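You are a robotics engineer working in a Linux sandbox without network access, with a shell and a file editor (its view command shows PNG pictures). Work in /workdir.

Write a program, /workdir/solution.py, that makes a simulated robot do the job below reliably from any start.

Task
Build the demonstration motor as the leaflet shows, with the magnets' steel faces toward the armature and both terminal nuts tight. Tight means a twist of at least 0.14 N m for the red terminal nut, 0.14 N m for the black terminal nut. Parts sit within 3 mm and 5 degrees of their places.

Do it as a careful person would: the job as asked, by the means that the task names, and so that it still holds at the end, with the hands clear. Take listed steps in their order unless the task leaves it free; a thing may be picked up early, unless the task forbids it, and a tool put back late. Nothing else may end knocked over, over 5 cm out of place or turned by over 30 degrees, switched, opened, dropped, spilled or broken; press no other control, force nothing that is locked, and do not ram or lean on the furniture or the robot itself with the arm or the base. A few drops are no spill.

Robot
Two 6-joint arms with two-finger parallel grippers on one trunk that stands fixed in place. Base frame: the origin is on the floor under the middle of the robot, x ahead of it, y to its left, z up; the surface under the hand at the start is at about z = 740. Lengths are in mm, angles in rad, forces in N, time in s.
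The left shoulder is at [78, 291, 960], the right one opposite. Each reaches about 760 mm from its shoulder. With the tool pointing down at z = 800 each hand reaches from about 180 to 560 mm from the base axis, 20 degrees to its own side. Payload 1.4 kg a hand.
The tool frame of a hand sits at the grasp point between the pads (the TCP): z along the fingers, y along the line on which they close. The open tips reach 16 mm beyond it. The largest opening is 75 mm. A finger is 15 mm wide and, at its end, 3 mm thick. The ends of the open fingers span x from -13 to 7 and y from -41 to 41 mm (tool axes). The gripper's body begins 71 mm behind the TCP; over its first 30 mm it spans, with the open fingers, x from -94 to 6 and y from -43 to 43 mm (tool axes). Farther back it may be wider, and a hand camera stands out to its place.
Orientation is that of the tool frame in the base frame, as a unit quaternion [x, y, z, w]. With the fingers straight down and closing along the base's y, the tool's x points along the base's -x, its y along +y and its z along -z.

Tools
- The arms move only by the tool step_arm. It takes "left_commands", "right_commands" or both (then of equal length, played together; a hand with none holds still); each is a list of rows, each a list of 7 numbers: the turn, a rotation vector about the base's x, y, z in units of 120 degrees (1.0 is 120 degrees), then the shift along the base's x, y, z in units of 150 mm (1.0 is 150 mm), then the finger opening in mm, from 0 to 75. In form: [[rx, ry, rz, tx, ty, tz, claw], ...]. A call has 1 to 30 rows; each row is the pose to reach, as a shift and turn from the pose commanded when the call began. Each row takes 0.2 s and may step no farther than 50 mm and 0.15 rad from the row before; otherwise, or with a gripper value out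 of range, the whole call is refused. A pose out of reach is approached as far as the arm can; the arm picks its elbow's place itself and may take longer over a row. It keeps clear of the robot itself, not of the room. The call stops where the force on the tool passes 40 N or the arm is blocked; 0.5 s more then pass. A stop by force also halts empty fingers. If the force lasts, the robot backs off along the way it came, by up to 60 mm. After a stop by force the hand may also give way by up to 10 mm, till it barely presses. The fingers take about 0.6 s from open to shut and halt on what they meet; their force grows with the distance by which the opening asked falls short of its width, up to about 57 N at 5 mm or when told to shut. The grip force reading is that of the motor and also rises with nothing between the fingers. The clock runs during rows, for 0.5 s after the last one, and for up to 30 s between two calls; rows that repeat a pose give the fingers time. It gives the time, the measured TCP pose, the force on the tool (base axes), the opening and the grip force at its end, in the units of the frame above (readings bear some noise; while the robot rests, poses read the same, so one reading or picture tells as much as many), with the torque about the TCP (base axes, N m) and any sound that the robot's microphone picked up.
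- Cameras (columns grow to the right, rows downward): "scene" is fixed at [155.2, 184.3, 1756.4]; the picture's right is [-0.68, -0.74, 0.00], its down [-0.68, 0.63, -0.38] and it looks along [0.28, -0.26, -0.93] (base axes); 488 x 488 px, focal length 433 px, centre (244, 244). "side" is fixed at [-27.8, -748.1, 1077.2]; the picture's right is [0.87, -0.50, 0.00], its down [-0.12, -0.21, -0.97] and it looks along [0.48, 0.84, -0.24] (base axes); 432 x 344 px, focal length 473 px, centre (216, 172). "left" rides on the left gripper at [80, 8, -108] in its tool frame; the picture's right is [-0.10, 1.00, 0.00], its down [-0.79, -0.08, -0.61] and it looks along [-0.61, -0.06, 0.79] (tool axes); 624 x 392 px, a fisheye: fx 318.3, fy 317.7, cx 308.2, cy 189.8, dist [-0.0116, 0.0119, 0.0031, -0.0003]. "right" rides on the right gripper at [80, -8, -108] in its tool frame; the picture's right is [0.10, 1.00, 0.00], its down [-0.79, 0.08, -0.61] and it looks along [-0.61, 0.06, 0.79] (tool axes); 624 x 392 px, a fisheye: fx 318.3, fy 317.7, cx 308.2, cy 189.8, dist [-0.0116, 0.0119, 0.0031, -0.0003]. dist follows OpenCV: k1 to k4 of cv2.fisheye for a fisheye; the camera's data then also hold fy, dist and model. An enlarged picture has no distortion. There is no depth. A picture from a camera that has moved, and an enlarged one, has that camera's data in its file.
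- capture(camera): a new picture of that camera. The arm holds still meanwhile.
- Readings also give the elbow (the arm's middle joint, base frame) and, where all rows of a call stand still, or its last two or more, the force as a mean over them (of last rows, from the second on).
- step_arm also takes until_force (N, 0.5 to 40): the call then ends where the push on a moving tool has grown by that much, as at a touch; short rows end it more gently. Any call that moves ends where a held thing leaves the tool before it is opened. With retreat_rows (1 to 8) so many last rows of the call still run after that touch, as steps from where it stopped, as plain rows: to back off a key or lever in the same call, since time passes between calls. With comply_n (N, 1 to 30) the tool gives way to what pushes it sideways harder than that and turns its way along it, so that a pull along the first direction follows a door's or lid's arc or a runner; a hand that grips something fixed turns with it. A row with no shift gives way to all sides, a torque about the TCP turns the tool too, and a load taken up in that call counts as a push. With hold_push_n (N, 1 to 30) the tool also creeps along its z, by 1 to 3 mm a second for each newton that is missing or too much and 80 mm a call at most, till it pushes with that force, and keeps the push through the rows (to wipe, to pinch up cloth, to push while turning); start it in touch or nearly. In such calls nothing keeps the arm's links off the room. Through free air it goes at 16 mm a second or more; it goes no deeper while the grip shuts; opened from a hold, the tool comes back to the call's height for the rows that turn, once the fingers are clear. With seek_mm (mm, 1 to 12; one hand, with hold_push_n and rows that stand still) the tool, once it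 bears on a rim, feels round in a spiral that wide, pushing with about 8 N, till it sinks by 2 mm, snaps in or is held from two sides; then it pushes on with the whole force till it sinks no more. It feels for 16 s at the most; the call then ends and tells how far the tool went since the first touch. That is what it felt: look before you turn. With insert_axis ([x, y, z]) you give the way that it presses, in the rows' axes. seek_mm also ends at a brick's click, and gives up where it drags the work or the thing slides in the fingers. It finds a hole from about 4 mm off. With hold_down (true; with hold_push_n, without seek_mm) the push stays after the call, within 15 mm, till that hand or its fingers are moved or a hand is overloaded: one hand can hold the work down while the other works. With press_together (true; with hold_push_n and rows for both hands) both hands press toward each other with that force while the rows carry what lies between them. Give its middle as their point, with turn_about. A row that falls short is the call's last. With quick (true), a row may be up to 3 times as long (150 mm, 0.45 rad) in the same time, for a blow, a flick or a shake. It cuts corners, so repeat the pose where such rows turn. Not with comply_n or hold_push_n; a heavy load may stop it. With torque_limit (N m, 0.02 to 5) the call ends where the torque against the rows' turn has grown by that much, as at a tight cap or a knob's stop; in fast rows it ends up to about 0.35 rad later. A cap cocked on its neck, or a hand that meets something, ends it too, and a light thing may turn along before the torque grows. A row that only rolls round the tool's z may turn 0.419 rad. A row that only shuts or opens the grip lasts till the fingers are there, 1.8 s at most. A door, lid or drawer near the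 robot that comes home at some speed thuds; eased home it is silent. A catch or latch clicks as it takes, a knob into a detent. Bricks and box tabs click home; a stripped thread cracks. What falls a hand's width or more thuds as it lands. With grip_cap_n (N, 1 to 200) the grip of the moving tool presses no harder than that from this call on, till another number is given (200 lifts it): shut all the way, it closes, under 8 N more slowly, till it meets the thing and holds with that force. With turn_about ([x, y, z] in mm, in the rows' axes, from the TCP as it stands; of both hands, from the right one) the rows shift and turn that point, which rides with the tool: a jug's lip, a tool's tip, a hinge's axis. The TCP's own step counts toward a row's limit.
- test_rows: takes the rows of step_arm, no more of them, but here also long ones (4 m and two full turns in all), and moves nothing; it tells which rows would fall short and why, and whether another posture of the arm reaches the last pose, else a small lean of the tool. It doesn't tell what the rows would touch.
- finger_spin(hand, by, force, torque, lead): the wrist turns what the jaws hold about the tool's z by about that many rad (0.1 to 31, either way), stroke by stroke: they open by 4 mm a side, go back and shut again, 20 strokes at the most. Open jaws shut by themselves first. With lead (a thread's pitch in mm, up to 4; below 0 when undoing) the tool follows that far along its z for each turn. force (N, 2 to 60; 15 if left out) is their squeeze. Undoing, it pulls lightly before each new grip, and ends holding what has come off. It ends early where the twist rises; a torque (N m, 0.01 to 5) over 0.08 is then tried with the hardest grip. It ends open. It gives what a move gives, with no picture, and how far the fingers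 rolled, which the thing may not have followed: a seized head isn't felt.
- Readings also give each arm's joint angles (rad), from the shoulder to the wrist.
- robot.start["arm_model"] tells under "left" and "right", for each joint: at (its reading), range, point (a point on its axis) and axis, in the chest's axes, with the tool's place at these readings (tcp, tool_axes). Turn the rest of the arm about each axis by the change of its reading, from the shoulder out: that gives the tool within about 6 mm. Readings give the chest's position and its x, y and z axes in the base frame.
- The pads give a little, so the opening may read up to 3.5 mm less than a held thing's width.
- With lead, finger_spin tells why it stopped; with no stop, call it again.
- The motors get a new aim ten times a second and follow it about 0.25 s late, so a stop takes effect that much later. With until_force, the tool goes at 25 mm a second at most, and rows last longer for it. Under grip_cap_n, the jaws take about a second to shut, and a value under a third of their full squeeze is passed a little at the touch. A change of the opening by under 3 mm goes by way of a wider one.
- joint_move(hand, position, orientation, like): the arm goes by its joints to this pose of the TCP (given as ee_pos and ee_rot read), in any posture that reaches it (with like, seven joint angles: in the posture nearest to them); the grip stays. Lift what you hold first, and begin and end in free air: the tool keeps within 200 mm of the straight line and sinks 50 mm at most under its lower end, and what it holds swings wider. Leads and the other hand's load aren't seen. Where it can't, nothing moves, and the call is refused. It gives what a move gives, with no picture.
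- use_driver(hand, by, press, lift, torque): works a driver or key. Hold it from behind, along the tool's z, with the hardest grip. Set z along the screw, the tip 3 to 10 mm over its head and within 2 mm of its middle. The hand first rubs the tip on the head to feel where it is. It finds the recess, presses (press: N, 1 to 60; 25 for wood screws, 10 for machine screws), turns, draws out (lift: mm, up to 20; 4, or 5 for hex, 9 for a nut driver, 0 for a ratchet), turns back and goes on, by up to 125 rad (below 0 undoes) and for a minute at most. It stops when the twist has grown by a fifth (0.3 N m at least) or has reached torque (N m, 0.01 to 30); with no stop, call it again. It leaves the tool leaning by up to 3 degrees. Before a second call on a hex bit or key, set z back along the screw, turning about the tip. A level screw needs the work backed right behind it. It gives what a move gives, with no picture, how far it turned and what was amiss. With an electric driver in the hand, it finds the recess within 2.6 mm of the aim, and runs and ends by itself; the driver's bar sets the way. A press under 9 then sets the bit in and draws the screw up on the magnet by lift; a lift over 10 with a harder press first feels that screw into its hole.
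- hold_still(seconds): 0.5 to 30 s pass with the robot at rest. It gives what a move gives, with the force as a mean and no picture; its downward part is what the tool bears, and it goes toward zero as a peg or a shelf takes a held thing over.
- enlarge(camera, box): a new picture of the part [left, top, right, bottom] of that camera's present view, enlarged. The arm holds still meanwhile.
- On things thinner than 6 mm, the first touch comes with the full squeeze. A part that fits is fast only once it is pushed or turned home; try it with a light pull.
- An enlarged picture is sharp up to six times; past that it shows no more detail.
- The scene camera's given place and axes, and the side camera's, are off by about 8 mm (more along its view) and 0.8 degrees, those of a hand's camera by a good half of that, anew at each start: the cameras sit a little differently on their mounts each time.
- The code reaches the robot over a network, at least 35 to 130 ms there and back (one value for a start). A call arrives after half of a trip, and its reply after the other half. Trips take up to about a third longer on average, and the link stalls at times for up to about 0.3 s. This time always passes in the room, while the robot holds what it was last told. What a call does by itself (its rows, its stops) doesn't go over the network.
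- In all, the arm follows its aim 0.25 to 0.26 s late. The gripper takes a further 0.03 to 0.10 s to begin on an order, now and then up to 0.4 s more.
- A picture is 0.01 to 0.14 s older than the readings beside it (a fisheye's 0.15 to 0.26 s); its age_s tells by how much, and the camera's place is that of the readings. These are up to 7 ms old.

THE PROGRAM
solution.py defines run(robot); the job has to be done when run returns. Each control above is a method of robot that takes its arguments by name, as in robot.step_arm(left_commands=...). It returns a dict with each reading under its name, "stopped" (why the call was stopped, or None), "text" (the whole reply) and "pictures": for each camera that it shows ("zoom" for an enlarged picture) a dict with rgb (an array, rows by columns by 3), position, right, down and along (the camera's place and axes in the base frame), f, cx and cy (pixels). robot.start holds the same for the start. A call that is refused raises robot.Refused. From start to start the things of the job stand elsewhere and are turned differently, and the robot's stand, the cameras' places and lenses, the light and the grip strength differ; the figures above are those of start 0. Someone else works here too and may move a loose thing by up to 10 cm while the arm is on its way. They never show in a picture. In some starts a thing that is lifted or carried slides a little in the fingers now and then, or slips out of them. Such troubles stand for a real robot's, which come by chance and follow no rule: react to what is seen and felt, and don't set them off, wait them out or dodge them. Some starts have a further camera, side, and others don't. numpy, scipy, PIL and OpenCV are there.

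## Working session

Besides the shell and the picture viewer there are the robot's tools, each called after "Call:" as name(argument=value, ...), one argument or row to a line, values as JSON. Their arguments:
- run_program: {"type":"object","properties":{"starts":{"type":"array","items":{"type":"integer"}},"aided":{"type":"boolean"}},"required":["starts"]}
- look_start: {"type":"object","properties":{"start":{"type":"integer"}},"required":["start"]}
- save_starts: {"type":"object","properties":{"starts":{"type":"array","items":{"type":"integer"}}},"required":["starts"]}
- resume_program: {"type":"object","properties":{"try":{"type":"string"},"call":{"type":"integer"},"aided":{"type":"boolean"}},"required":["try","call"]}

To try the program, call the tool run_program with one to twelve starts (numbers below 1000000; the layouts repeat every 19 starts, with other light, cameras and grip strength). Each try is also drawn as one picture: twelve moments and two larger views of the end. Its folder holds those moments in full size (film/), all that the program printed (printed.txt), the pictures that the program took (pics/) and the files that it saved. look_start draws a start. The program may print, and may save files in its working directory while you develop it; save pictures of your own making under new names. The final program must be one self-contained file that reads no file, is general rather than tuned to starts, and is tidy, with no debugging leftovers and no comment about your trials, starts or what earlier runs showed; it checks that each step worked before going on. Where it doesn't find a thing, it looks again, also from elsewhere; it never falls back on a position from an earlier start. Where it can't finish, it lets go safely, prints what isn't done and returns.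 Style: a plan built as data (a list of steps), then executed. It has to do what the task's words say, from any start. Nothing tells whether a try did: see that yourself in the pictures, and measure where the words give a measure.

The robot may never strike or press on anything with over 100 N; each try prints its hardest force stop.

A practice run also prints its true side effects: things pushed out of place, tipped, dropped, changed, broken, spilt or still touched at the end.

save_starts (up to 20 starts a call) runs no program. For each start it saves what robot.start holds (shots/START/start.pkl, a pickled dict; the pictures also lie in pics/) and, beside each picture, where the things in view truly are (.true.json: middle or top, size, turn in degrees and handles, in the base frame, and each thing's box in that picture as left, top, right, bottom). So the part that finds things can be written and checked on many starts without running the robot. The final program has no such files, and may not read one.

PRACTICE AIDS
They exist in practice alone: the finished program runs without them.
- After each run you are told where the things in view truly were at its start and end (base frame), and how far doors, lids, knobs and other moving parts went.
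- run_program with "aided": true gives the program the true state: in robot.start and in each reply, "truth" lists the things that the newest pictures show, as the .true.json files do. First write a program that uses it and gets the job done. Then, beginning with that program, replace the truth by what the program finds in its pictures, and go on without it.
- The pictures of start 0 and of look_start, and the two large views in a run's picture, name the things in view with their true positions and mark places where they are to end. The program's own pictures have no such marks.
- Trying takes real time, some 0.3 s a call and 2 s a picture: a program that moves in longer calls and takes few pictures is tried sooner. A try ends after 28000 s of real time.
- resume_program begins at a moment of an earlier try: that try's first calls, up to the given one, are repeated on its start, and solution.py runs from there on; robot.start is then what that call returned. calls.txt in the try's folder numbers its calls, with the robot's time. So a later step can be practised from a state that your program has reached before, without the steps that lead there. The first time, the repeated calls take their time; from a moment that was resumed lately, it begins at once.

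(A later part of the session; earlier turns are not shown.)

```bash
cd /workdir; cat src/a_kin.py src/b_shape.py
```

```text
import numpy as np
import cv2
from scipy import ndimage
from scipy.spatial import ConvexHull
from scipy.spatial.transform import Rotation

HANDS = ('left', 'right')
TABLE = 740.0
UP = np.array([0.0, 0.0, 1.0])


# ----------------------------------------------------------------------------
# Rigid poses (4 x 4 matrices, mm)
# ----------------------------------------------------------------------------

def pose(p=(0, 0, 0), rot=None):
    T = np.eye(4)
    T[:3, 3] = p
    if rot is not None:
        T[:3, :3] = rot
    return T


def turn(v):
    return Rotation.from_rotvec(v).as_matrix()


def turn_of(rot):
    return Rotation.from_matrix(rot).as_rotvec()


def flat(x, y, yaw, z=TABLE):
    return pose((x, y, z), turn((0, 0, yaw)))


def yaw_of(T):
    return np.arctan2(T[1, 0] - T[0, 1], T[0, 0] + T[1, 1])


def inv(T):
    out = np.zeros_like(T)
    rot = np.swapaxes(T[..., :3, :3], -1, -2)
    out[..., :3, :3] = rot
    out[..., :3, 3] = -(rot @ T[..., :3, 3:])[..., 0]
    out[..., 3, 3] = 1
    return out


def apply(T, pts):
    return np.asarray(pts, float) @ np.swapaxes(T[..., :3, :3], -1, -2) + (
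        T[:3, 3] if T.ndim == 2 else T[..., None, :3, 3])


def nudge(v):
    """The pose of a shift v[:3] and a turn v[3:]."""
    return pose(v[:3], turn(v[3:]))


def gap(A, B):
    """The shift and turn, in A's own axes, that lead from A to B."""
    D = inv(A) @ B
    return np.r_[D[:3, 3], turn_of(D[:3, :3])]


def lifted(T, dz):
    out = T.copy()
    out[..., 2, 3] += dz
    return out


def wrap(a):
    return (a + np.pi) % (2 * np.pi) - np.pi


def unit(v):
    v = np.asarray(v, float)
    return v / np.maximum(np.linalg.norm(v, axis=-1, keepdims=True), 1e-12)


def tool_rot(yaw, lean=0.0, roll=0.0):
    """Fingers down, the camera behind as seen along yaw; lean tips the fingers forward."""
    return turn((0, 0, yaw)) @ turn((0, -lean, 0)) @ turn((roll, 0, 0)) @ np.diag([-1.0, 1.0, -1.0])


# ----------------------------------------------------------------------------
# Arm kinematics
# ----------------------------------------------------------------------------

class Chain:
    """The six moving joints of an arm, from the robot's own description."""

    MOVING = [0, 1, 3, 4, 5, 6]

    def __init__(self, model, chest):
        self.axes = unit(np.array(model['axis'])[self.MOVING])
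        self.points = np.array(model['point'], float)[self.MOVING] + chest
        self.range = np.array(model['range'])[self.MOVING]
        self.home = pose(np.array(model['tcp']) + chest,
                         Rotation.from_matrix(np.array(model['tool_axes']).T).as_matrix())
        for j, angle in enumerate(np.array(model['at'])[self.MOVING]):
            back = self.joint(j, -angle)
            self.axes[j + 1:] = self.axes[j + 1:] @ back[:3, :3].T
            self.points[j + 1:] = apply(back, self.points[j + 1:])
            self.home = back @ self.home
        self.axes = np.round(self.axes)
        self.home[:3, :3] = np.round(self.home[:3, :3])
        p = self.points
        self.foot = np.array([p[0, 0], p[0, 1], p[1, 2]])
        wrist = np.array([p[5, 0], p[4, 1], p[4, 2]])
        self.tool_offset = apply(inv(self.home), wrist)
        self.shoulder_out = p[1, 0] - p[0, 0]
        self.links = [np.linalg.norm(v) for v in (p[2] - p[1], p[3] - p[2], wrist - p[3])]
        self.crook = np.arctan2(p[2, 0] - p[3, 0], p[3, 2] - p[2, 2])

    def joint(self, j, angle):
        rot = turn(self.axes[j] * angle)
        return pose(self.points[j] - rot @ self.points[j], rot)

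    def frames(self, q):
        out = [np.eye(4)]
        for j in range(6):
            out.append(out[-1] @ self.joint(j, q[j]))
        return out

    def forward(self, q):
        return self.frames(q)[-1] @ self.home

    def jacobian(self, q):
        """Shift of the TCP and turn of the tool, in base axes, for each joint."""
        frames = self.frames(q)
        tcp = (frames[-1] @ self.home)[:3, 3]
        axes = np.array([frames[j][:3, :3] @ self.axes[j] for j in range(6)])
        points = np.array([apply(frames[j], self.points[j]) for j in range(6)])
        return np.c_[np.cross(axes, tcp - points), axes].T

    def inverse(self, T):
        """Elbow-up joint angles for poses T, and how far (rad) they keep from the nearest limit."""
        x, z = T[..., :3, 0], T[..., :3, 2]
        w = T[..., :3, 3] + T[..., :3, :3] @ self.tool_offset - self.foot
        heading = np.arctan2(w[..., 1], w[..., 0])
        c, s = np.cos(heading), np.sin(heading)
        side = self.axes[0, 2]
        z_out, z_across = c * z[..., 0] + s * z[..., 1], c * z[..., 1] - s * z[..., 0]
        pitch = np.arctan2(z_out, z[..., 2]) % (2 * np.pi)
        q5 = np.arccos(np.clip(side * z_across, -1, 1))
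        hinge = np.stack([np.cos(pitch) * c, np.cos(pitch) * s, -np.sin(pitch)], -1)
        q6 = side * np.arctan2((np.cross(hinge, x) * z).sum(-1), (hinge * x).sum(-1))
        a, b, d = self.links
        out = np.hypot(w[..., 0], w[..., 1]) - self.shoulder_out - d * np.sin(pitch)
        up = w[..., 2] - d * np.cos(pitch)
        cos_bend = (out ** 2 + up ** 2 - a * a - b * b) / (2 * a * b)
        bend = np.arccos(np.clip(cos_bend, -1, 1))
        q2 = np.arctan2(out, up) - np.arctan2(b * np.sin(bend), a + b * np.cos(bend))
        q3 = bend + self.crook
        q = np.stack([side * heading, q2, q3, pitch - q2 - q3, q5, q6], -1)
        room = np.minimum(q - self.range[:, 0], self.range[:, 1] - q).min(-1)
        return q, np.minimum(room, 0.5 * (bend - 0.25) + np.minimum(1 - cos_bend, 0))


# ----------------------------------------------------------------------------
# Shapes: unions of convex solids, with the edges that a camera can see on them
# ----------------------------------------------------------------------------

CREASE, CONTOUR, DRAWN = range(3)
ALONG_X = np.array([[0.0, 0, 1], [1, 0, 0], [0, 1, 0]])
ALONG_Y = np.array([[0.0, 1, 0], [0, 0, 1], [1, 0, 0]])


def ring(radius, count=32, x=0.0, y=0.0):
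    a = np.arange(count) * 2 * np.pi / count
    return np.c_[x + radius * np.cos(a), y + radius * np.sin(a)]


def oblong(x0, x1, y0, y1):
    return np.array([[x0, y0], [x1, y0], [x1, y1], [x0, y1]], float)


def rounded(half_x, half_y, radius):
    a = np.linspace(0, np.pi / 2, 5)
    return np.vstack([np.c_[sx * (half_x - radius) + radius * np.cos(a + k * np.pi / 2),
                            sy * (half_y - radius) + radius * np.sin(a + k * np.pi / 2)]
                      for k, (sx, sy) in enumerate(((1, 1), (-1, 1), (-1, -1), (1, -1)))])


class Shape:
    def __init__(self):
        self.solids, self.faces, self.lines, self.marks = [], [], [], []

    def solid(self, low, high, paint, edges='all'):
        """A convex solid between two outlines with matching corners; edges: 'all', 'contour' or 'none'."""
        n = len(low)
        middle = (low.mean(0) + high.mean(0)) / 2
        polygons = [np.array([low[i], low[(i + 1) % n], high[(i + 1) % n], high[i]]) for i in range(n)]
        polygons += [low, high]
        normals = []
        for polygon in polygons:
            normal = unit(np.cross(polygon, np.roll(polygon, -1, 0)).sum(0))
            normals.append(normal * np.sign(normal @ (polygon.mean(0) - middle)))
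            self.faces.append((polygon, normals[-1], paint))
        corners = np.vstack([low, high])
        normals = np.array(normals)
        self.solids.append((normals, (corners @ normals.T).max(0), corners, paint))
        for i in range(n if edges != 'none' else 0):
            j = (i + 1) % n
            smooth = edges == 'contour' or normals[i] @ normals[j] > 0.88
            self.lines.append((low[j], high[j], normals[i], normals[j], CONTOUR if smooth else CREASE))
            if edges == 'all':
                self.lines += [(low[i], low[j], normals[i], normals[n], CREASE),
                               (high[i], high[j], normals[i], normals[n + 1], CREASE)]
        return self

    def prism(self, outline, z0, z1, paint, axes=np.eye(3), top=None, edges='all'):
        top = outline if top is None else top
        return self.solid(np.c_[outline, np.full(len(outline), z0)] @ axes.T,
                          np.c_[top, np.full(len(top), z1)] @ axes.T, paint, edges)

    def box(self, x0, x1, y0, y1, z0, z1, paint, edges='all'):
        return self.prism(oblong(x0, x1, y0, y1), z0, z1, paint, edges=edges)

    def mark(self, outline, z, paint=None, facing=1.0):
        """An outline drawn on a level face: a label, or the rim of a hole."""
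        points = np.c_[outline, np.full(len(outline), z)]
        self.lines += [(a, b, UP * facing, UP * facing, DRAWN) for a, b in zip(points, np.roll(points, -1, 0))]
        if paint:
            self.marks.append((points, UP * facing, paint))
        return self

    def paint_at(self, points):
        """For each point the index of the paint of the solid it lies in, or -1."""
        found = np.full(points.shape[:-1], -1)
        paints = [solid[3] for solid in self.solids]
        for normals, offsets, _, paint in self.solids:
            found[(points @ normals.T < offsets).all(-1)] = paints.index(paint)
        return found

    def finish(self):
        """Strews points along the edges, leaving out those hidden in or flush with a neighbour."""
        rows = []
        for a, b, n1, n2, kind in self.lines:
            length = np.linalg.norm(b - a)
            count = max(1, int(length / 1.2))
            for s in (np.arange(count) + 0.5) / count:
                if count < 4 or 0.9 < s * length < length - 0.9:
                    rows.append(np.r_[a + s * (b - a), (b - a) / length, n1, n2, kind])
        rows = np.array(rows).reshape(-1, 13)
        p, t, n1, n2, kind = rows[:, :3], rows[:, 3:6], rows[:, 6:9], rows[:, 9:12], rows[:, 12]
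        angles = (np.arange(8) + 0.5) * np.pi / 4
        around = n1[:, None] * np.cos(angles)[:, None] + np.cross(t, n1)[:, None] * np.sin(angles)[:, None]
        paints = self.paint_at(p[:, None] + 0.1 * around)
        filled = (paints >= 0).sum(1)
        one_paint = ((paints < 0) | (paints == paints.max(1, keepdims=True))).all(1)
        flush = (filled == 4) & one_paint & ((n1 * n2).sum(1) < 0.3)
        keep = (kind == DRAWN) | ((filled < 7) & ~flush)
        self.p, self.t, self.n1, self.n2, self.smooth = (v[keep] for v in (p, t, n1, n2, kind == CONTOUR))
        self.corners = np.vstack([solid[2] for solid in self.solids])
        self.middle = (self.corners.min(0) + self.corners.max(0)) / 2
        self.radius = np.linalg.norm(self.corners - self.middle, axis=1).max()
        return self

    def hides(self, eye, points, grow=0.0):
        """Which of the points this shape hides from the eye (both in the shape's own axes)."""
        hidden = np.zeros(len(points), bool)
        rays = points - eye
        for normals, offsets, _, _ in self.solids:
            room = offsets + grow - normals @ eye
            rate = rays @ normals.T
            reach = room / np.where(np.abs(rate) < 1e-9, 1e-9, rate)
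            enter = np.where(rate <= -1e-9, reach, 0).max(1)
            leave = np.where(rate > -1e-9, reach, 1).min(1)
            hidden |= enter < np.minimum(leave, 1)
        return hidden

    def distance(self, points):
        """A lower bound of the distance from the points to the shape."""
        return np.min([(points @ normals.T - offsets).max(-1) for normals, offsets, _, _ in self.solids], 0)


# ----------------------------------------------------------------------------
# Pictures, and fitting a shape's edges to them
# ----------------------------------------------------------------------------

class Picture:
    """An enlarged (undistorted) picture; self.T is where its camera is thought to be."""

    def __init__(self, data):
        self.rgb = np.asarray(data['rgb'])
        self.f, self.centre = data['f'], np.array([data['cx'], data['cy']]) - 0.5
        axes = np.array([data['right'], data['down'], data['along']], float).T
        self.told = pose(data['position'], Rotation.from_matrix(axes).as_matrix())
        self.T = self.told
        self.size = np.array(self.rgb.shape[1::-1])
        self.soft = cv2.GaussianBlur(self.rgb.astype(np.float32), (0, 0), 0.7)

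    def project(self, points):
        return points[..., :2] / np.maximum(points[..., 2:], 1.0) * self.f + self.centre

    def pixel(self, points):
        return self.project(apply(inv(self.T), points))

    def shows(self, uv, margin=0):
        return ((uv >= margin) & (uv <= self.size - 1 - margin)).all(-1)

    def on_level(self, uv, z):
        rays = np.c_[(np.atleast_2d(uv) - self.centre) / self.f, np.ones(len(np.atleast_2d(uv)))] @ self.T[:3, :3].T
        return self.T[:3, 3] + rays * ((z - self.T[2, 3]) / np.minimum(rays[:, 2], -1e-3))[:, None]


def seen_edges(picture, shape, T, others=(), most=260):
    """The shape's edge points in view at pose T: indices, pixels, normals, and how a nudge moves them."""
    C = inv(picture.T) @ T
    eye = inv(C)[:3, 3]
    sight = unit(eye - shape.p)
    f1, f2 = (sight * shape.n1).sum(1), (sight * shape.n2).sum(1)
    keep = np.where(shape.smooth, f1 * f2 <= 0, np.maximum(f1, f2) > 0.03)
    ahead = apply(C, shape.p)
    keep &= (ahead[:, 2] > 20) & picture.shows(picture.project(ahead), 4)
    keep &= np.abs((sight * shape.t).sum(1)) < 0.97
    index = np.flatnonzero(keep)
    index = index[~shape.hides(eye, shape.p[index] + 0.05 * sight[index], -0.04)]
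    for other, place, grow in others:
        relative = inv(place) @ T
        index = index[~other.hides(apply(relative, eye), apply(relative, shape.p[index] + 0.3 * sight[index]), grow)]
    if len(index) > most:
        index = index[np.linspace(0, len(index) - 1, most).astype(int)]
    P = ahead[index]
    uv = picture.project(P)
    along = unit(picture.project(apply(C, shape.p[index] + 0.1 * shape.t[index])) - uv)
    normal = np.c_[-along[:, 1], along[:, 0]]
    slope = np.c_[normal, -(normal * P[:, :2]).sum(1) / P[:, 2]] * (picture.f / P[:, 2:]) @ C[:3, :3]
    return index, uv, normal, np.c_[slope, np.cross(shape.p[index], slope)]


def edge_strength(picture, uv, normal, reach, blur):
    """How strong an edge is met along each normal, at whole pixels from -reach to reach."""
    steps = np.arange(-reach - 1, reach + 2)
    along = np.c_[normal[:, 1], -normal[:, 0]]
    profile = 0
    for side in (-2.0, -1.0, 0.0, 1.0, 2.0):
        at = (uv + side * along)[:, None] + steps[:, None] * normal[:, None]
        profile = profile + cv2.remap(picture.soft, at.astype(np.float32), None, cv2.INTER_LINEAR,
                                      borderMode=cv2.BORDER_REPLICATE) / 5
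    if blur:
        profile = ndimage.gaussian_filter1d(profile, blur, axis=1, mode='nearest')
    change = np.linalg.norm(profile[:, 2:] - profile[:, :-2], axis=2) * (1 + blur / 2)
    level = ndimage.uniform_filter1d(np.linalg.norm(profile, axis=2), 9, axis=1)[:, 1:-1]
    return change, change / (level + 45)


def edge_peaks(picture, uv, normal, reach, blur):
    """The three best edges along each normal: their offsets in pixels, and their worth from 0 to 1."""
    change, strength = edge_strength(picture, uv, normal, reach, blur)
    left, mid, right = change[:, :-2], change[:, 1:-1], change[:, 2:]
    worth = strength[:, 1:-1] ** 2 / (strength[:, 1:-1] ** 2 + 0.07 ** 2)
    worth = np.where((mid >= left) & (mid > right), worth, 0)
    offset = np.arange(1 - reach, reach) + 0.5 * (left - right) / np.minimum(left - 2 * mid + right, -1e-6)
    best = np.argsort(-np.where(worth > 0, strength[:, 1:-1], 0), axis=1)[:, :3 if reach < 9 else 6]
    return np.take_along_axis(offset, best, 1), np.take_along_axis(worth, best, 1)


class Fit:
    """A fitted pose T, its covariance, what the pictures alone tell, and the share of edges met."""

    def __init__(self, T, cov, info=None, share=0.0, count=0):
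        self.T, self.cov, self.share, self.count = T, cov, share, count
        self.info = np.zeros((6, 6)) if info is None else info


def spread(shift, twist_deg):
    """A covariance from standard deviations (one or three each) in mm and degrees."""
    return np.diag(np.r_[np.broadcast_to(shift, 3), np.radians(np.broadcast_to(twist_deg, 3))] ** 2)


def carried(cov, T):
    """A covariance of nudges in one frame, as nudges in the frame that has pose T in it."""
    M = adjoint(inv(T))
    return M @ cov @ M.T


def adjoint(T):
    rot = T[:3, :3]
    return np.block([[rot, np.cross(T[:3, 3], rot.T).T], [np.zeros((3, 3)), rot]])


def search_edges(picture, shape, T, cov, others, rng):
    """The nudge, of those that the covariance allows, which lays most edges on edges in the picture."""
    _, uv, normal, slope = seen_edges(picture, shape, T, others, 170)
    if len(uv) < 12:
        return np.zeros(6)
    root = np.linalg.cholesky(cov + 1e-12 * np.eye(6))
    gain = slope @ root
    width = np.sqrt((gain ** 2).sum(1).mean())
    reach = int(np.clip(3.5 * width, 5, 70))
    offset, worth = edge_peaks(picture, uv, normal, reach, 0.8)
    cells = np.arange(-reach, reach + 1)
    rows = np.arange(len(uv))

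    def score(z, sigma):
        table = (worth[:, :, None] * np.exp(-0.5 * ((cells - offset[:, :, None]) / sigma) ** 2)).max(1)
        moved = np.clip(np.rint(z @ gain.T), -reach, reach).astype(int) + reach
        return table[rows, moved].mean(1) - 0.004 * (z ** 2).sum(1)

    def pull(z, sigma):
        miss = offset - (z @ gain.T)[:, :, None]
        weight = worth * np.exp(-0.5 * (miss / sigma) ** 2)
        best = weight.argmax(2)[..., None]
        miss, weight = np.take_along_axis(miss, best, 2)[..., 0], np.take_along_axis(weight, best, 2)[..., 0]
        weight = weight / (sigma ** 2 * 0.008 * len(uv))
        stiff = (gain.T * weight[:, None, :]) @ gain + np.eye(6)
        return z + np.linalg.solve(stiff, ((weight * miss) @ gain - z)[..., None])[..., 0]

    z = np.vstack([np.zeros(6), rng.normal(size=(2500, 6)) * 1.25])
    sigma = max(1.5, 0.25 * width)
    z = z[np.argsort(-score(z, sigma))[:60]]
    while True:
        for _ in range(4):
            z = pull(z, sigma)
        if sigma <= 1.0:
            return root @ z[np.argmax(score(z, 1.0))]
        sigma = max(1.0, sigma * 0.6)


def fit_edges(picture, shape, start, cov, others=(), centre=None):
    """Fits the pose of a shape that is expected at centre with that covariance, beginning at start."""
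    centre = start if centre is None else centre
    rng = np.random.default_rng(0)
    T = start @ nudge(search_edges(picture, shape, start, cov, others, rng))
    T = T @ nudge(search_edges(picture, shape, T, cov * 0.15, others, rng))
    prior = np.linalg.inv(cov + 1e-12 * np.eye(6))
    for sigma in (1.6, 1.0, 0.7):
        _, uv, normal, slope = seen_edges(picture, shape, T, others, 420)
        if len(uv) < 12:
            return Fit(centre, cov)
        offset, worth = edge_peaks(picture, uv, normal, 5, 0)
        step, off_centre = np.zeros(6), gap(centre, T)
        for _ in range(4):
            miss = offset - (slope @ step)[:, None]
            weight = worth / (1 + (miss / sigma) ** 2) ** 2
            best = weight.argmax(1)[:, None]
            miss, weight = np.take_along_axis(miss, best, 1)[:, 0], np.take_along_axis(weight, best, 1)[:, 0]
            scale = min(1.0, 60 / len(uv)) / 0.5 ** 2
            info = scale * (slope.T * weight) @ slope
            step = step + np.linalg.solve(info + prior, scale * (weight * miss) @ slope - prior @ (off_centre + step))
        T = T @ nudge(step)
    met = (worth * (np.abs(offset - (slope @ step)[:, None]) < 1.3)).max(1)
    return Fit(T, np.linalg.inv(info + prior), info, float(met.mean()), len(uv))
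```

```bash
cd /workdir; cat src/c_parts.py src/d_calib.py src/d_relief.py
```

```text
# ----------------------------------------------------------------------------
# The kit and the gripper, in mm
# ----------------------------------------------------------------------------

DECK = 22.0


def base_shape():
    s = Shape().prism(rounded(95, 70, 6), 2, DECK, 'wood')
    for k, magnet, terminal in ((1, 'blue', 'black'), (-1, 'red', 'red')):
        s.mark(oblong(k * 64 - 4.3, k * 64 + 4.3, -9.3, 9.3), DECK, 'hole')
        s.mark(oblong(-40.4, -3.6, k * 32 - 8.4, k * 32 + 8.4), DECK, 'hole')
        s.mark(oblong(25.25, 42.75, k * 31.85 - 23.8, k * 31.85 + 23.8), DECK)
        s.mark(ring(9, 32, -22, k * 55), DECK, magnet).mark(ring(9, 32, 62, k * 55), DECK, terminal)
        s.prism(ring(2.4, 16, 34, k * 46), DECK, DECK + 19.5, 'brass')
    return s.finish()


def post_shape():
    s = Shape().box(-3.95, 3.95, -13, 13, 12, 43.3, 'brass').box(-3.95, 3.95, -9, 9, 0, 12, 'brass')
    horn = np.array([[2.85, 43.3], [13, 43.3], [13, 54], [4.85, 54], [2.85, 51]])
    for k in (1, -1):
        s.prism(horn * [k, 1], -3.95, 3.95, 'brass', ALONG_X)
    return s.finish()


def armature_shape():
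    s = Shape()
    for x0, x1, r0, r1, paint in ((-78, 78, 2.5, 2.5, 'steel'), (-37, -7, 20, 20, 'iron'),
                                  (-45, -37, 12.5, 18.5, 'copper'), (-7, 1, 18.5, 12.5, 'copper'),
                                  (1, 23, 5, 5, 'brown'), (23, 45, 8, 8, 'copper'),
                                  (55, 59, 5.3, 5.3, 'brass'), (-59, -55, 5.3, 5.3, 'brass')):
        s.prism(ring(r0, 24), x0, x1, paint, ALONG_X, ring(r1, 24))
    return s.finish()


def magnet_shape(paint):
    s = Shape().box(-17.8, 17.8, -8, 6.2, 9, 59.8, paint).box(-17.8, 17.8, -8, 8, 0, 9, paint)
    return s.box(-17.8, 17.8, 6.2, 7.9, 9, 59.8, 'steel').finish()


def holder_shape():
    s = Shape().prism(rounded(8, 23, 2), 0, 13, 'brown').mark(ring(2.86, 24, 0, -14.1), 13, 'hole')
    return s.box(-5.5, 5.5, 22, 23, 13, 44, 'copper').box(-5.5, 5.5, 5, 22, 13, 13.7, 'copper').finish()


def nut_shape(paint):
    s = Shape().prism(ring(9.8), 4, 14, paint).prism(ring(6.6), 0, 4, paint)
    return s.mark(ring(2.87, 24), 14, 'hole').mark(ring(2.87, 24), 0, 'hole', -1.0).finish()


def rack_shape():
    return Shape().prism(rounded(50, 22.5, 3), 0, 16, 'dark').finish()


def cradle_shape():
    s = Shape().prism(rounded(80, 30, 2), 0, 3, 'dark')
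    for x in (-64, 64):
        s.box(x - 4, x + 4, -13, 13, 3, 31.5, 'dark')
        s.box(x - 4, x + 4, -13, -2.85, 31.5, 42, 'dark').box(x - 4, x + 4, 2.85, 13, 31.5, 42, 'dark')
    return s.finish()


# Sections of a finger: z, how far back it reaches in x, and how thick it is.
FINGER = np.array([(16, -1, 2.7), (13, -5, 3.4), (8, -11.5, 4.2), (0, -20.5, 5.7), (-12, -31, 7.9),
                   (-21, -39, 11.8), (-31, -47.5, 16), (-40, -60.5, 19.8), (-51, -92, 24)])


def finger_shape(side):
    levels = [np.array([(back, 0, z), (6.2, 0, z), (6.2, side * thick, z), (back, side * 0.6 * thick, z)])
              for z, back, thick in FINGER]
    s = Shape()
    for low, high in zip(levels, levels[1:]):
        s.solid(low, high, 'dark', 'none')
    return s.box(-95, 8, *sorted((0, side * 24)), -75, -51, 'dark', 'none').finish()


FINGERS = {side: finger_shape(side) for side in (1, -1)}
PALM = Shape().box(-95, 8, -46, 46, -100, -60, 'dark', 'none').finish()


def gripper_points():
    """Points all over the gripper, and how each shifts with half the grip's width and half the opening."""
    points, inner = [], []
    for z in (16, 13, 9, 4, -2, -8, -15, -23, -32, -41, -51):
        back, thick = (np.interp(-z, -FINGER[:, 0], FINGER[:, k]) for k in (1, 2))
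        for x in np.linspace(back, 6.2, int((6.2 - back) / (5 + 0.15 * (16 - z))) + 2):
            for side in (1, -1):
                points += [(x, 0, z), (x, side * thick, z)]
                inner += [(side, 0), (0, side)]
    body = [(x, y, -60) for x in np.linspace(-95, 8, 7) for y in np.linspace(-46, 46, 7)]
    body += [(x, y, z) for x in (-97, 10) for y in (-50, 0, 50) for z in (-85, -110)]
    body += [(x, y, z) for x in (65, 81, 97) for y in (-22, 0, 22) for z in (-103, -135)]
    return np.array(points + body, float), np.array(inner + [(0, 0)] * len(body), float)


GRIPPER, GRIPPER_SHIFT = gripper_points()


def gripper(width, opening):
    """Points on all that the fingers sweep from that opening to that width."""
    return GRIPPER + np.outer(GRIPPER_SHIFT @ [width / 2, opening / 2], [0, 1, 0])


def grips(point, yaws, width, cost=0.0, leans=range(-180, 180, 15), pad=(-1, 0, 10)):
    """Tool poses, in a part's frame, that put a point of the pads on a point of the part."""
    rots = [tool_rot(np.radians(yaw), np.radians(lean)) for yaw in yaws for lean in leans]
    return [(pose(point - rot @ pad, rot), width, cost) for rot in rots]


def tipped(x_deg, y_deg):
    return pose(rot=turn((0, np.radians(y_deg), 0)) @ turn((np.radians(x_deg), 0, 0)))


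class Kind:
    """A sort of part: its shape, ways to grip it, turns that change nothing, and ways it can lie."""

    def __init__(self, name, shape, ways=(), twins=(np.eye(4),), rests=((0, 0),)):
        self.name, self.shape, self.twins = name, shape, np.array(twins)
        self.tools = np.array([self.twins @ G for G, _, _ in ways])
        self.widths = np.array([width for _, width, _ in ways], float)
        self.costs = np.array([cost for _, _, cost in ways])
        self.rests = [lifted(T, -apply(T, shape.corners)[:, 2].min()) for T in (tipped(*r) for r in rests)]
        hull = ConvexHull(shape.corners)
        self.outline = shape.corners[hull.vertices]


def turns_about(axis, count):
    return [pose(rot=turn(np.array(axis) * 2 * np.pi * k / count)) for k in range(count)]


def magnet_kind(paint):
    ways = grips((0, 0, 42), (90, -90), 35.6) + grips((0, 0, 42), (0, 180), 16, 0.2)
    for y in (-4, 4):
        ways += grips((0, y, 44), (90, -90), 35.6, 0.6)
    return Kind(f'{paint} magnet', magnet_shape(paint), ways, rests=((0, 0), (90, 0), (-90, 0), (0, 90), (0, -90)))


def nut_kind(paint):
    ways = grips((0, 0, 9.5), (0,), 19.6, leans=(0,), pad=(0, 0, 10))
    for z, cost in ((9.5, 0.1), (12.0, 0.5)):
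        ways += grips((0, 0, z), (0,), 19.6, cost, [a for a in range(-175, 180, 10) if abs(a) > 10])
    return Kind(f'{paint} nut', nut_shape(paint), ways, turns_about((0, 0, 1), 24), ((0, 0), (90, 0), (180, 0)))


def holder_kind():
    ways = grips((0, 0, 11), (0, 180), 46, 0.5)
    for y in (-12, -3, 6):
        ways += grips((0, y, 11), (90, -90), 16, 0.02 * abs(y + 3))
        ways += grips((0, y, 13.5), (90, -90), 16, 0.7, range(-45, 50, 15))
    for x in (-3, 3):
        ways += grips((x, 0, 8), (0, 180), 46, 1.0)
    return Kind('brush holder', holder_shape(), ways, rests=((0, 0), (0, 90), (0, -90), (-90, 0), (-214.6, 0)))


def post_kind():
    ways = grips((0, 0, 33), (90,), 7.9) + grips((0, 0, 33), (0,), 26, 0.3)
    for x in (-6, 6):
        ways += grips((x, 0, 33), (0,), 26, 1.0)
    return Kind('post', post_shape(), ways, turns_about((0, 0, 1), 2), ((0, 0), (0, 90), (90, 0)))


BASE = Kind('base', base_shape(), grips((-14, 0, DECK + 0.5), (0, 180), 47.2, leans=range(-15, 35, 15)))
ARMATURE = Kind('armature', armature_shape(), grips((-18, 0, -3), (0, 180), 40, leans=range(-45, 50, 15)),
                turns_about((1, 0, 0), 36))
POST, HOLDER = post_kind(), holder_kind()
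RED_MAGNET, BLUE_MAGNET = magnet_kind('red'), magnet_kind('blue')
RED_NUT, BLACK_NUT = nut_kind('red'), nut_kind('black')
RACK, CRADLE = rack_shape(), cradle_shape()


# ----------------------------------------------------------------------------
# Calibration: one least-squares estimate of both arms, the cameras and the things on the table
# ----------------------------------------------------------------------------

LINK_MASSES = (1.24, 0.85, 0.46, 0.35, 0.75)
FLEX = np.radians([0.0, 0.04, 0.02, 0.45, 0.7, 0.0])
PLAY = np.radians(0.13)


class Estimate:
    """Unknown poses and joint offsets with their priors, and the sightings that tie them together."""

    def __init__(self):
        self.value, self.prior, self.weight, self.sightings = [], [], [], []
        self.cov = np.zeros((0, 0))

    def add(self, value, cov):
        self.value.append(value)
        self.prior.append(value)
        self.weight.append(np.linalg.inv(cov))
        self.cov = np.pad(self.cov, (0, 6))
        self.cov[-6:, -6:] = cov
        return len(self.value) - 1

    def relate(self, eye, thing):
        """The thing's pose as the eye should see it, and how that moves with the unknowns."""
        C, slopes, noise = eye(self)
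        T, own = thing(self)
        back = adjoint(inv(T))
        J = np.zeros((6, len(self.cov)))
        for sign, parts in ((-1, slopes), (1, own)):
            for k, M in parts.items():
                J[:, 6 * k:6 * k + 6] += sign * back @ M
        return inv(C) @ T, J, back @ noise @ back.T

    def expect(self, eye, thing):
        Z, J, noise = self.relate(eye, thing)
        return Z, J @ self.cov @ J.T + noise

    def learn(self, eye, thing, Z, info):
        self.sightings.append((eye, thing, Z, info))
        for _ in range(5):
            A, b = np.zeros_like(self.cov), np.zeros(len(self.cov))
            for k, (value, prior, weight) in enumerate(zip(self.value, self.prior, self.weight)):
                A[6 * k:6 * k + 6, 6 * k:6 * k + 6] = weight
                b[6 * k:6 * k + 6] = weight @ (prior - value if value.ndim == 1 else gap(value, prior))
            for eye, thing, Z, info in self.sightings:
                expected, J, noise = self.relate(eye, thing)
                W = np.linalg.solve(np.eye(6) + info @ noise, info)
                miss = gap(expected, Z)
                if Z is not self.sightings[-1][2]:
                    W = W / (1 + miss @ W @ miss / 40)
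                A += J.T @ W @ J
                b += J.T @ W @ miss
            self.cov = np.linalg.inv(A)
            step = (self.cov @ b).reshape(-1, 6)
            self.value = [v + s if v.ndim == 1 else v @ nudge(s) for v, s in zip(self.value, step)]
            if np.abs(step[:, 3:]).max() < 0.004:
                break

    def standing(self, T, cov):
        """A new unknown: the pose of a thing that stands still."""
        k = self.add(T, cov)
        return lambda est: (est.value[k], {k: adjoint(est.value[k])})

    def fixed_camera(self, told):
        k = self.add(told, spread((8, 8, 12), 0.9))
        return lambda est: (est.value[k], {k: adjoint(est.value[k])}, np.zeros((6, 6)))


class TrueArm:
    """Where an arm truly is for given motor angles."""

    def __init__(self, estimate, chain, mount):
        self.est, self.chain = estimate, chain
        self.root = estimate.add(pose(chain.foot), spread((4, 4, 2), (0.4, 0.5, 0.05)))
        self.offset = estimate.add(np.zeros(6), np.diag(np.radians([2.5, 1, 1, 2.5, 2, 2.5]) ** 2))
        self.mount = estimate.add(mount, spread((4.5, 4.5, 6), 0.45))

    def flex(self, q):
        """How far the joints give under the weight of the links."""
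        chain, frames = self.chain, self.chain.frames(q)
        p = chain.points
        centres = ((p[1] + p[2]) / 2, (p[2] + p[3]) / 2, p[4], p[5], p[5] + 50 * chain.home[:3, 2])
        weights = [(apply(frames[k + 2], c), 9.81e-3 * m) for k, (c, m) in enumerate(zip(centres, LINK_MASSES))]
        torque = np.zeros(6)
        for j in range(1, 5):
            axis, point = frames[j][:3, :3] @ chain.axes[j], apply(frames[j], p[j])
            torque[j] = -sum(w * np.cross(axis, c - point)[2] for c, w in weights[j - 1:])
        return FLEX * torque

    def stand(self):
        return self.est.value[self.root] @ pose(-self.chain.foot)

    def tool(self, q):
        return self.stand() @ self.chain.forward(q + self.flex(q) + self.est.value[self.offset])

    def angles(self, T):
        """The motor angles that bring the tool truly to T."""
        q = self.chain.inverse(inv(self.stand()) @ T)[0] - self.est.value[self.offset]
        return q - self.flex(q)

    def room(self, T):
        """For many true poses: rough motor angles, and their distance from the joints' limits."""
        q, room = self.chain.inverse(inv(self.stand()) @ T)
        q = q - self.est.value[self.offset]
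        limits = self.chain.range
        return q, np.minimum(room, np.minimum(q - limits[:, 0], limits[:, 1] - q).min(-1))

    def eye(self, q):
        """The hand's camera at these motor angles, for the estimate."""
        bent = q + self.flex(q)

        def camera(est):
            stand, frames = self.stand(), self.chain.frames(bent + est.value[self.offset])
            C = stand @ frames[-1] @ self.chain.home @ est.value[self.mount]
            joints = np.zeros((6, 6))
            for j in range(6):
                link = stand @ frames[j]
                axis = link[:3, :3] @ self.chain.axes[j]
                joints[:, j] = np.r_[np.cross(apply(link, self.chain.points[j]), axis), axis]
            own = adjoint(C)
            noise = own @ spread(0.4, 0.08) @ own.T + PLAY ** 2 * np.outer(joints[:, 0], joints[:, 0])
            return C, {self.root: adjoint(est.value[self.root]), self.offset: joints, self.mount: own}, noise
        return camera

    def own_eye(self, est):
        """The hand's camera in the tool's own frame."""
        C = est.value[self.mount]
        own = adjoint(C)
        return C, {self.mount: own}, own @ spread(0.1, 0.05) @ own.T


# ----------------------------------------------------------------------------
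# A height map of the table, for keeping the gripper clear of things
# ----------------------------------------------------------------------------

MAP_CORNER, MAP_SIZE = np.array([60, -760]), np.array([860, 1420])


class Relief:
    def __init__(self, items, ground=None):
        self.height = np.zeros(MAP_SIZE, np.uint8) if ground is None else ground.copy()
        self.widened = {}
        for shape, T in items:
            for normals, offsets, corners, _ in shape.solids:
                self.stamp(normals @ T[:3, :3].T, offsets + normals @ T[:3, :3].T @ T[:3, 3] + 0.4, apply(T, corners))

    def stamp(self, normals, offsets, corners):
        low = np.clip(corners[:, :2].min(0) - MAP_CORNER - 1, 0, MAP_SIZE).astype(int)
        high = np.clip(corners[:, :2].max(0) - MAP_CORNER + 2, 0, MAP_SIZE).astype(int)
        cells = np.moveaxis(np.mgrid[low[0]:high[0], low[1]:high[1]], 0, -1) + MAP_CORNER
        rise = np.where(np.abs(normals[:, 2]) < 1e-4, 1e-4, normals[:, 2])
        z = (offsets - cells @ normals[:, :2].T) / rise
        top, bottom = z[..., rise > 0].min(-1), z[..., rise < 0].max(-1)
        patch = self.height[low[0]:high[0], low[1]:high[1]]
        np.maximum(patch, np.where(top > bottom, np.clip(top - TABLE, 0, 255), 0).astype(np.uint8), out=patch)

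    def under(self, points, margin):
        """The highest thing within the margin round each point, as a height in the base frame."""
        if margin not in self.widened:
            disc = cv2.getStructuringElement(cv2.MORPH_ELLIPSE, (2 * margin + 1, 2 * margin + 1))
            self.widened[margin] = cv2.dilate(self.height, disc)
        i, j = (np.clip(points[..., k] - MAP_CORNER[k] + 0.5, 0, MAP_SIZE[k] - 1).astype(int) for k in (0, 1))
        return TABLE + self.widened[margin][i, j]

    def clearance(self, points, margin):
        return (points[..., 2] - self.under(points, margin)).min(-1)
```

```bash
cd /workdir; cat src/e_hand.py src/f_plan.py
```

```text
# ----------------------------------------------------------------------------
# One arm with its gripper and camera
# ----------------------------------------------------------------------------

class Hand:
    def __init__(self, robot, name, estimate):
        self.robot, self.name = robot, name
        self.side = 1 if name == 'left' else -1
        self.chain = Chain(robot.start['arm_model'][name], np.array(robot.start['chest position']))
        self.read(robot.start)
        self.aim, self.claw = self.reading, 75.0
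        mount = inv(self.reading) @ Picture(robot.start['pictures'][name]).told
        self.arm = TrueArm(estimate, self.chain, mount)

    def read(self, reply):
        def get(what):
            return np.array(reply[f'{self.name}_{what}'], float)
        self.reading = pose(get('ee_pos'), Rotation.from_quat(get('ee_rot')).as_matrix())
        self.q = self.chain.inverse(self.reading)[0]
        self.opening, self.force, self.moment = float(get('opening')), get('force'), get('moment')
        return reply

    @property
    def tool(self):
        """Where the tool truly is."""
        return self.arm.tool(self.q)

    @property
    def camera(self):
        return self.tool @ self.arm.est.value[self.arm.mount]

    def body(self):
        """The gripper's shapes where they hide things from a camera."""
        tool = self.tool
        return [(PALM, tool, 2.0)] + [(finger, tool @ pose((0, side * self.opening / 2, 0)), 1.3)
                                      for side, finger in FINGERS.items()]

    def rows(self, path, claws):
        return [[float(v) for v in (*turn_of(P[:3, :3] @ self.aim[:3, :3].T) / np.radians(120),
                                    *(P[:3, 3] - self.aim[:3, 3]) / 150, claw)] for P, claw in zip(path, claws)]

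    def play(self, path, claws=None, free=True, **options):
        """Sends motor poses as rows. self.aim follows the pose that the robot was last told."""
        claws = [self.claw] * len(path) if claws is None else claws
        for first in range(0, len(path), 30):
            rows = self.rows(path[first:first + 30], claws[first:])
            reply = self.read(self.robot.step_arm(**{f'{self.name}_commands': rows}, **options))
            self.aim, self.claw = path[first + len(rows) - 1], rows[-1][6]
            if reply['stopped'] or 'hold_push_n' in options:
                print('STOP', reply['stopped'])
                self.aim = self.reading
                return reply
        if free and np.linalg.norm(gap(self.aim, self.reading)[:3]) > 10:
            print('RESYNC', gap(self.aim, self.reading)[:3])
            self.aim = self.reading
        return reply

    def motor(self, T):
        return self.chain.forward(self.arm.angles(T))

    def paced(self, path, step=38.0):
        """Rows from the present aim along a dense path of motor poses, with gentle ends."""
        path = [self.aim] + list(path)
        steps = np.array([gap(A, B) for A, B in zip(path, path[1:])])
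        cost = np.maximum(np.linalg.norm(steps[:, :3], axis=1) / step, np.linalg.norm(steps[:, 3:], axis=1) / 0.125)
        along = np.r_[0, np.cumsum(cost + 1e-9)]
        count = int(np.ceil(along[-1])) + 1
        pace = np.minimum(1.0, 0.5 * np.minimum(np.arange(1, count + 1), np.arange(count, 0, -1)))
        rows = []
        for s in np.cumsum(pace) / pace.sum() * along[-1]:
            k = min(np.searchsorted(along, s) - 1, len(steps) - 1)
            rows.append(path[k] @ nudge(steps[k] * (s - along[k]) / (along[k + 1] - along[k])))
        return rows

    def slide(self, T, claw=None, step=25.0, **options):
        """Goes straight to the true pose T."""
        self.claw = self.claw if claw is None else claw
        rows = self.paced([self.motor(T)], step)
        return self.play(rows + rows[-1:], **options)

    def descend(self, T, heights, step=4.0):
        """Comes down to T by way of these heights above it, making up at each for how the arm trails."""
        trim = np.zeros(3)
        for height in heights:
            self.slide(pose(trim) @ lifted(T, height), step=step)
            trim += lifted(T, height)[:3, 3] - self.tool[:3, 3]
        return trim

    def raised(self, q, height):
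        """Motor angles with the tool higher: straight up as far as the arm reaches, then from the shoulder."""
        if height <= 0:
            return q
        steps = np.linspace(0, height, 12)
        poses = np.repeat(self.chain.forward(q)[None], len(steps), 0)
        poses[:, 2, 3] += steps
        angles, room = self.chain.inverse(poses)
        k = int(np.cumprod(room[1:] > min(0.06, room[0]) - 1e-3).sum())
        q = angles[k] if k else q.copy()
        q[1] -= (height - steps[k]) / abs(self.chain.jacobian(q)[2, 1])
        return q

    def route(self, q0, q1, points, relief, margin=14, headroom=12):
        """Motor angles from q0 to q1 that lift these points of the tool over what stands on the table."""
        line = [q0 + s * (q1 - q0) for s in np.linspace(0, 1, 31)]
        lift, path = np.zeros(len(line)), line
        for _ in range(3):
            tools = np.array([self.arm.tool(q) for q in path])
            need = ndimage.maximum_filter1d(lift + headroom - relief.clearance(apply(tools, points), margin), 3)
            need = np.minimum(np.maximum.accumulate(need), np.maximum.accumulate(need[::-1])[::-1])
            if (need < lift + 2).all():
                break
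            lift = np.clip(np.maximum(lift, need), 0, 160)
            path = [self.raised(q, h) for q, h in zip(line, lift)]
        up = [self.raised(q0, h) for h in np.linspace(0, lift[0], 6)[1:-1]]
        down = [self.raised(q1, h) for h in np.linspace(lift[-1], 0, 6)[1:]]
        return up + path + down, lift.max()

    def travel(self, T, relief, claw=None, load=np.zeros((0, 3))):
        """Goes by the joints to the true pose T, over whatever is in the way."""
        claw = self.claw if claw is None else claw
        points = np.vstack([gripper(0, max(claw, self.opening)), load])
        path, _ = self.route(self.chain.inverse(self.aim)[0], self.arm.angles(T), points, relief)
        rows = self.paced([self.chain.forward(q) for q in path])
        rows += rows[-1:] * 2
        return self.play(rows, [self.claw if k < 3 < len(rows) - 4 else claw for k in range(len(rows))])

    def grip(self, claw, **options):
        self.claw = claw
        return self.play([self.aim] * 4, free=False, **options)

    def look(self, points, border=12):
        """An enlarged picture of these points from the hand's camera."""
        rays = apply(inv(self.camera), points)
        angle = np.arctan2(np.linalg.norm(rays[:, :2], axis=1), rays[:, 2])
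        data = self.robot.start['pictures'][self.name]
        uv = unit(rays[:, :2]) * angle[:, None] * data['f'] + [data['cx'], data['cy']]
        picture = enlarged(self.robot, self.name, uv, border, 330)
        picture.T = self.camera
        return picture


def enlarged(robot, camera, uv, border, widest):
    """An enlarged picture of a square around these pixels of the camera."""
    size = np.array(np.shape(robot.start['pictures'][camera]['rgb'])[1::-1])
    low, high = np.clip(uv.min(0), 0, size), np.clip(uv.max(0), 0, size)
    width = int(np.clip((high - low).max() + 2 * border, size[0] / 6, widest))
    corner = np.clip((low + high - width) / 2, 0, size - width).astype(int)
    box = [int(v) for v in (*corner, *corner + width)]
    return Picture(robot.enlarge(camera=camera, box=box)['pictures']['zoom'])


# ----------------------------------------------------------------------------
# Choosing grips
# ----------------------------------------------------------------------------

HOVER = 45.0
PLAY_TO_TAKE, PLAY_TO_LEAVE = 16.0, 9.0
NEVER = 1e3
RELAY = 2.5


def reach_cost(hand, tools):
    """What it costs an arm to work at these true poses, and just above them."""
    room = np.minimum(hand.arm.room(tools)[1], hand.arm.room(lifted(tools, HOVER))[1])
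    lean = np.arccos(np.clip(-tools[..., 2, 2], -1, 1))
    return np.where(room < 0.05, NEVER, np.maximum(0, (0.25 - room) / 0.13) ** 2 + 1.5 * lean ** 2)


def crowding_cost(relief, tools, widths, play):
    """What it costs to have the gripper, that much wider open than the widths, at these poses."""
    cost = np.full(tools.shape[:-2], NEVER)
    steep = tools[..., 2, 2] < -0.55
    for width in np.unique(widths):
        chosen = steep & (widths == width)
        points = apply(tools[chosen], gripper(width, min(width + play, 75)))
        tight, snug, roomy = (relief.clearance(points, margin) for margin in (1, 4, 8))
        cost[chosen] = np.where(tight < 1, NEVER, 1.0 * (snug < 1) + 0.4 * (roomy < 1) + 0.3 * (tight < 2))
    return cost


def grip_costs(hands, kind, T, relief, play):
    """The cost of each hand, grip and twin for a part at T."""
    tools = T @ kind.tools
    reach = np.array([reach_cost(hand, tools) for hand in hands])
    useful = (reach < NEVER).any(0)
    crowding = np.full(useful.shape, NEVER)
    widths = np.broadcast_to(kind.widths[:, None], useful.shape)
    crowding[useful] = crowding_cost(relief, tools[useful], widths[useful], play)
    return reach + crowding + kind.costs[:, None] / 2


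def free_spots(relief, count=7):
    """Open places on the table, well apart, beginning with those that both arms reach best."""
    grid = np.array([(x, y, TABLE) for x in range(280, 520, 15) for y in range(-450, 451, 15)], float)
    near = np.hypot(grid[:, 0] - 340, 0.6 * grid[:, 1])
    near += 120 * (relief.under(grid, 70) > TABLE) + 1e4 * (relief.under(grid, 45) > TABLE)
    spots = []
    for _ in range(count):
        if near.min() < 1e4:
            spots.append(grid[near.argmin(), :2])
            near += 1e4 * (np.linalg.norm(grid[:, :2] - spots[-1], axis=1) < 110)
    return spots


class Move:
    """One pick and place: the hand, its pose on the part, the grip's width and where the part goes."""

    def __init__(self, hand, grip, width, target, final, cost):
        self.hand, self.grip, self.width, self.target, self.final, self.cost = hand, grip, width, target, final, cost


def next_move(hands, kind, T, goal, goal_costs, relief, extra=0.0):
    """The first move of the cheapest way to the goal, if need be by way of the table; None if there is none."""
    take = grip_costs(hands, kind, T, relief, PLAY_TO_TAKE) + extra
    targets, leave, onward = [goal], goal_costs[None], np.zeros(1)
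    if (take.min(2) + goal_costs.min(2)).min() > RELAY:
        rests = kind.rests if T[2, 2] < 0.9 else kind.rests[:1]
        yaws = np.radians(np.arange(0, 360, 30))
        relays = [(flat(x, y, yaw) @ rest, rest[2, 2] < 0.9) for x, y in free_spots(relief) for rest in rests
                  for yaw in (yaws if len(kind.twins) < 3 or rest[2, 2] < 0.9 or kind is ARMATURE else yaws[:1])]
        targets += [R for R, _ in relays]
        leave = np.array([goal_costs] + [grip_costs(hands, kind, R, relief, PLAY_TO_TAKE) for R, _ in relays])
        fee = RELAY + np.array([0.0] + [2.0 * lying for _, lying in relays])
        onward = np.r_[0, np.full(len(relays), NEVER)]
        for _ in range(3):
            best = (leave.min(3) + onward[:, None, None]).min(0)
            onward[1:] = (fee + (leave.min(3) + best).min((1, 2)))[1:]
    total = take.min(2) + leave.min(3) + onward[:, None, None]
    if total.min() >= NEVER:
        return None
    n, h, g = np.unravel_index(total.argmin(), total.shape)
    i, j = take[h, g].argmin(), leave[n, h, g].argmin()
    target = targets[n] @ kind.twins[j] @ inv(kind.twins[i])
    return Move(hands[h], kind.tools[g, i], kind.widths[g], target, n == 0, total.min())
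```

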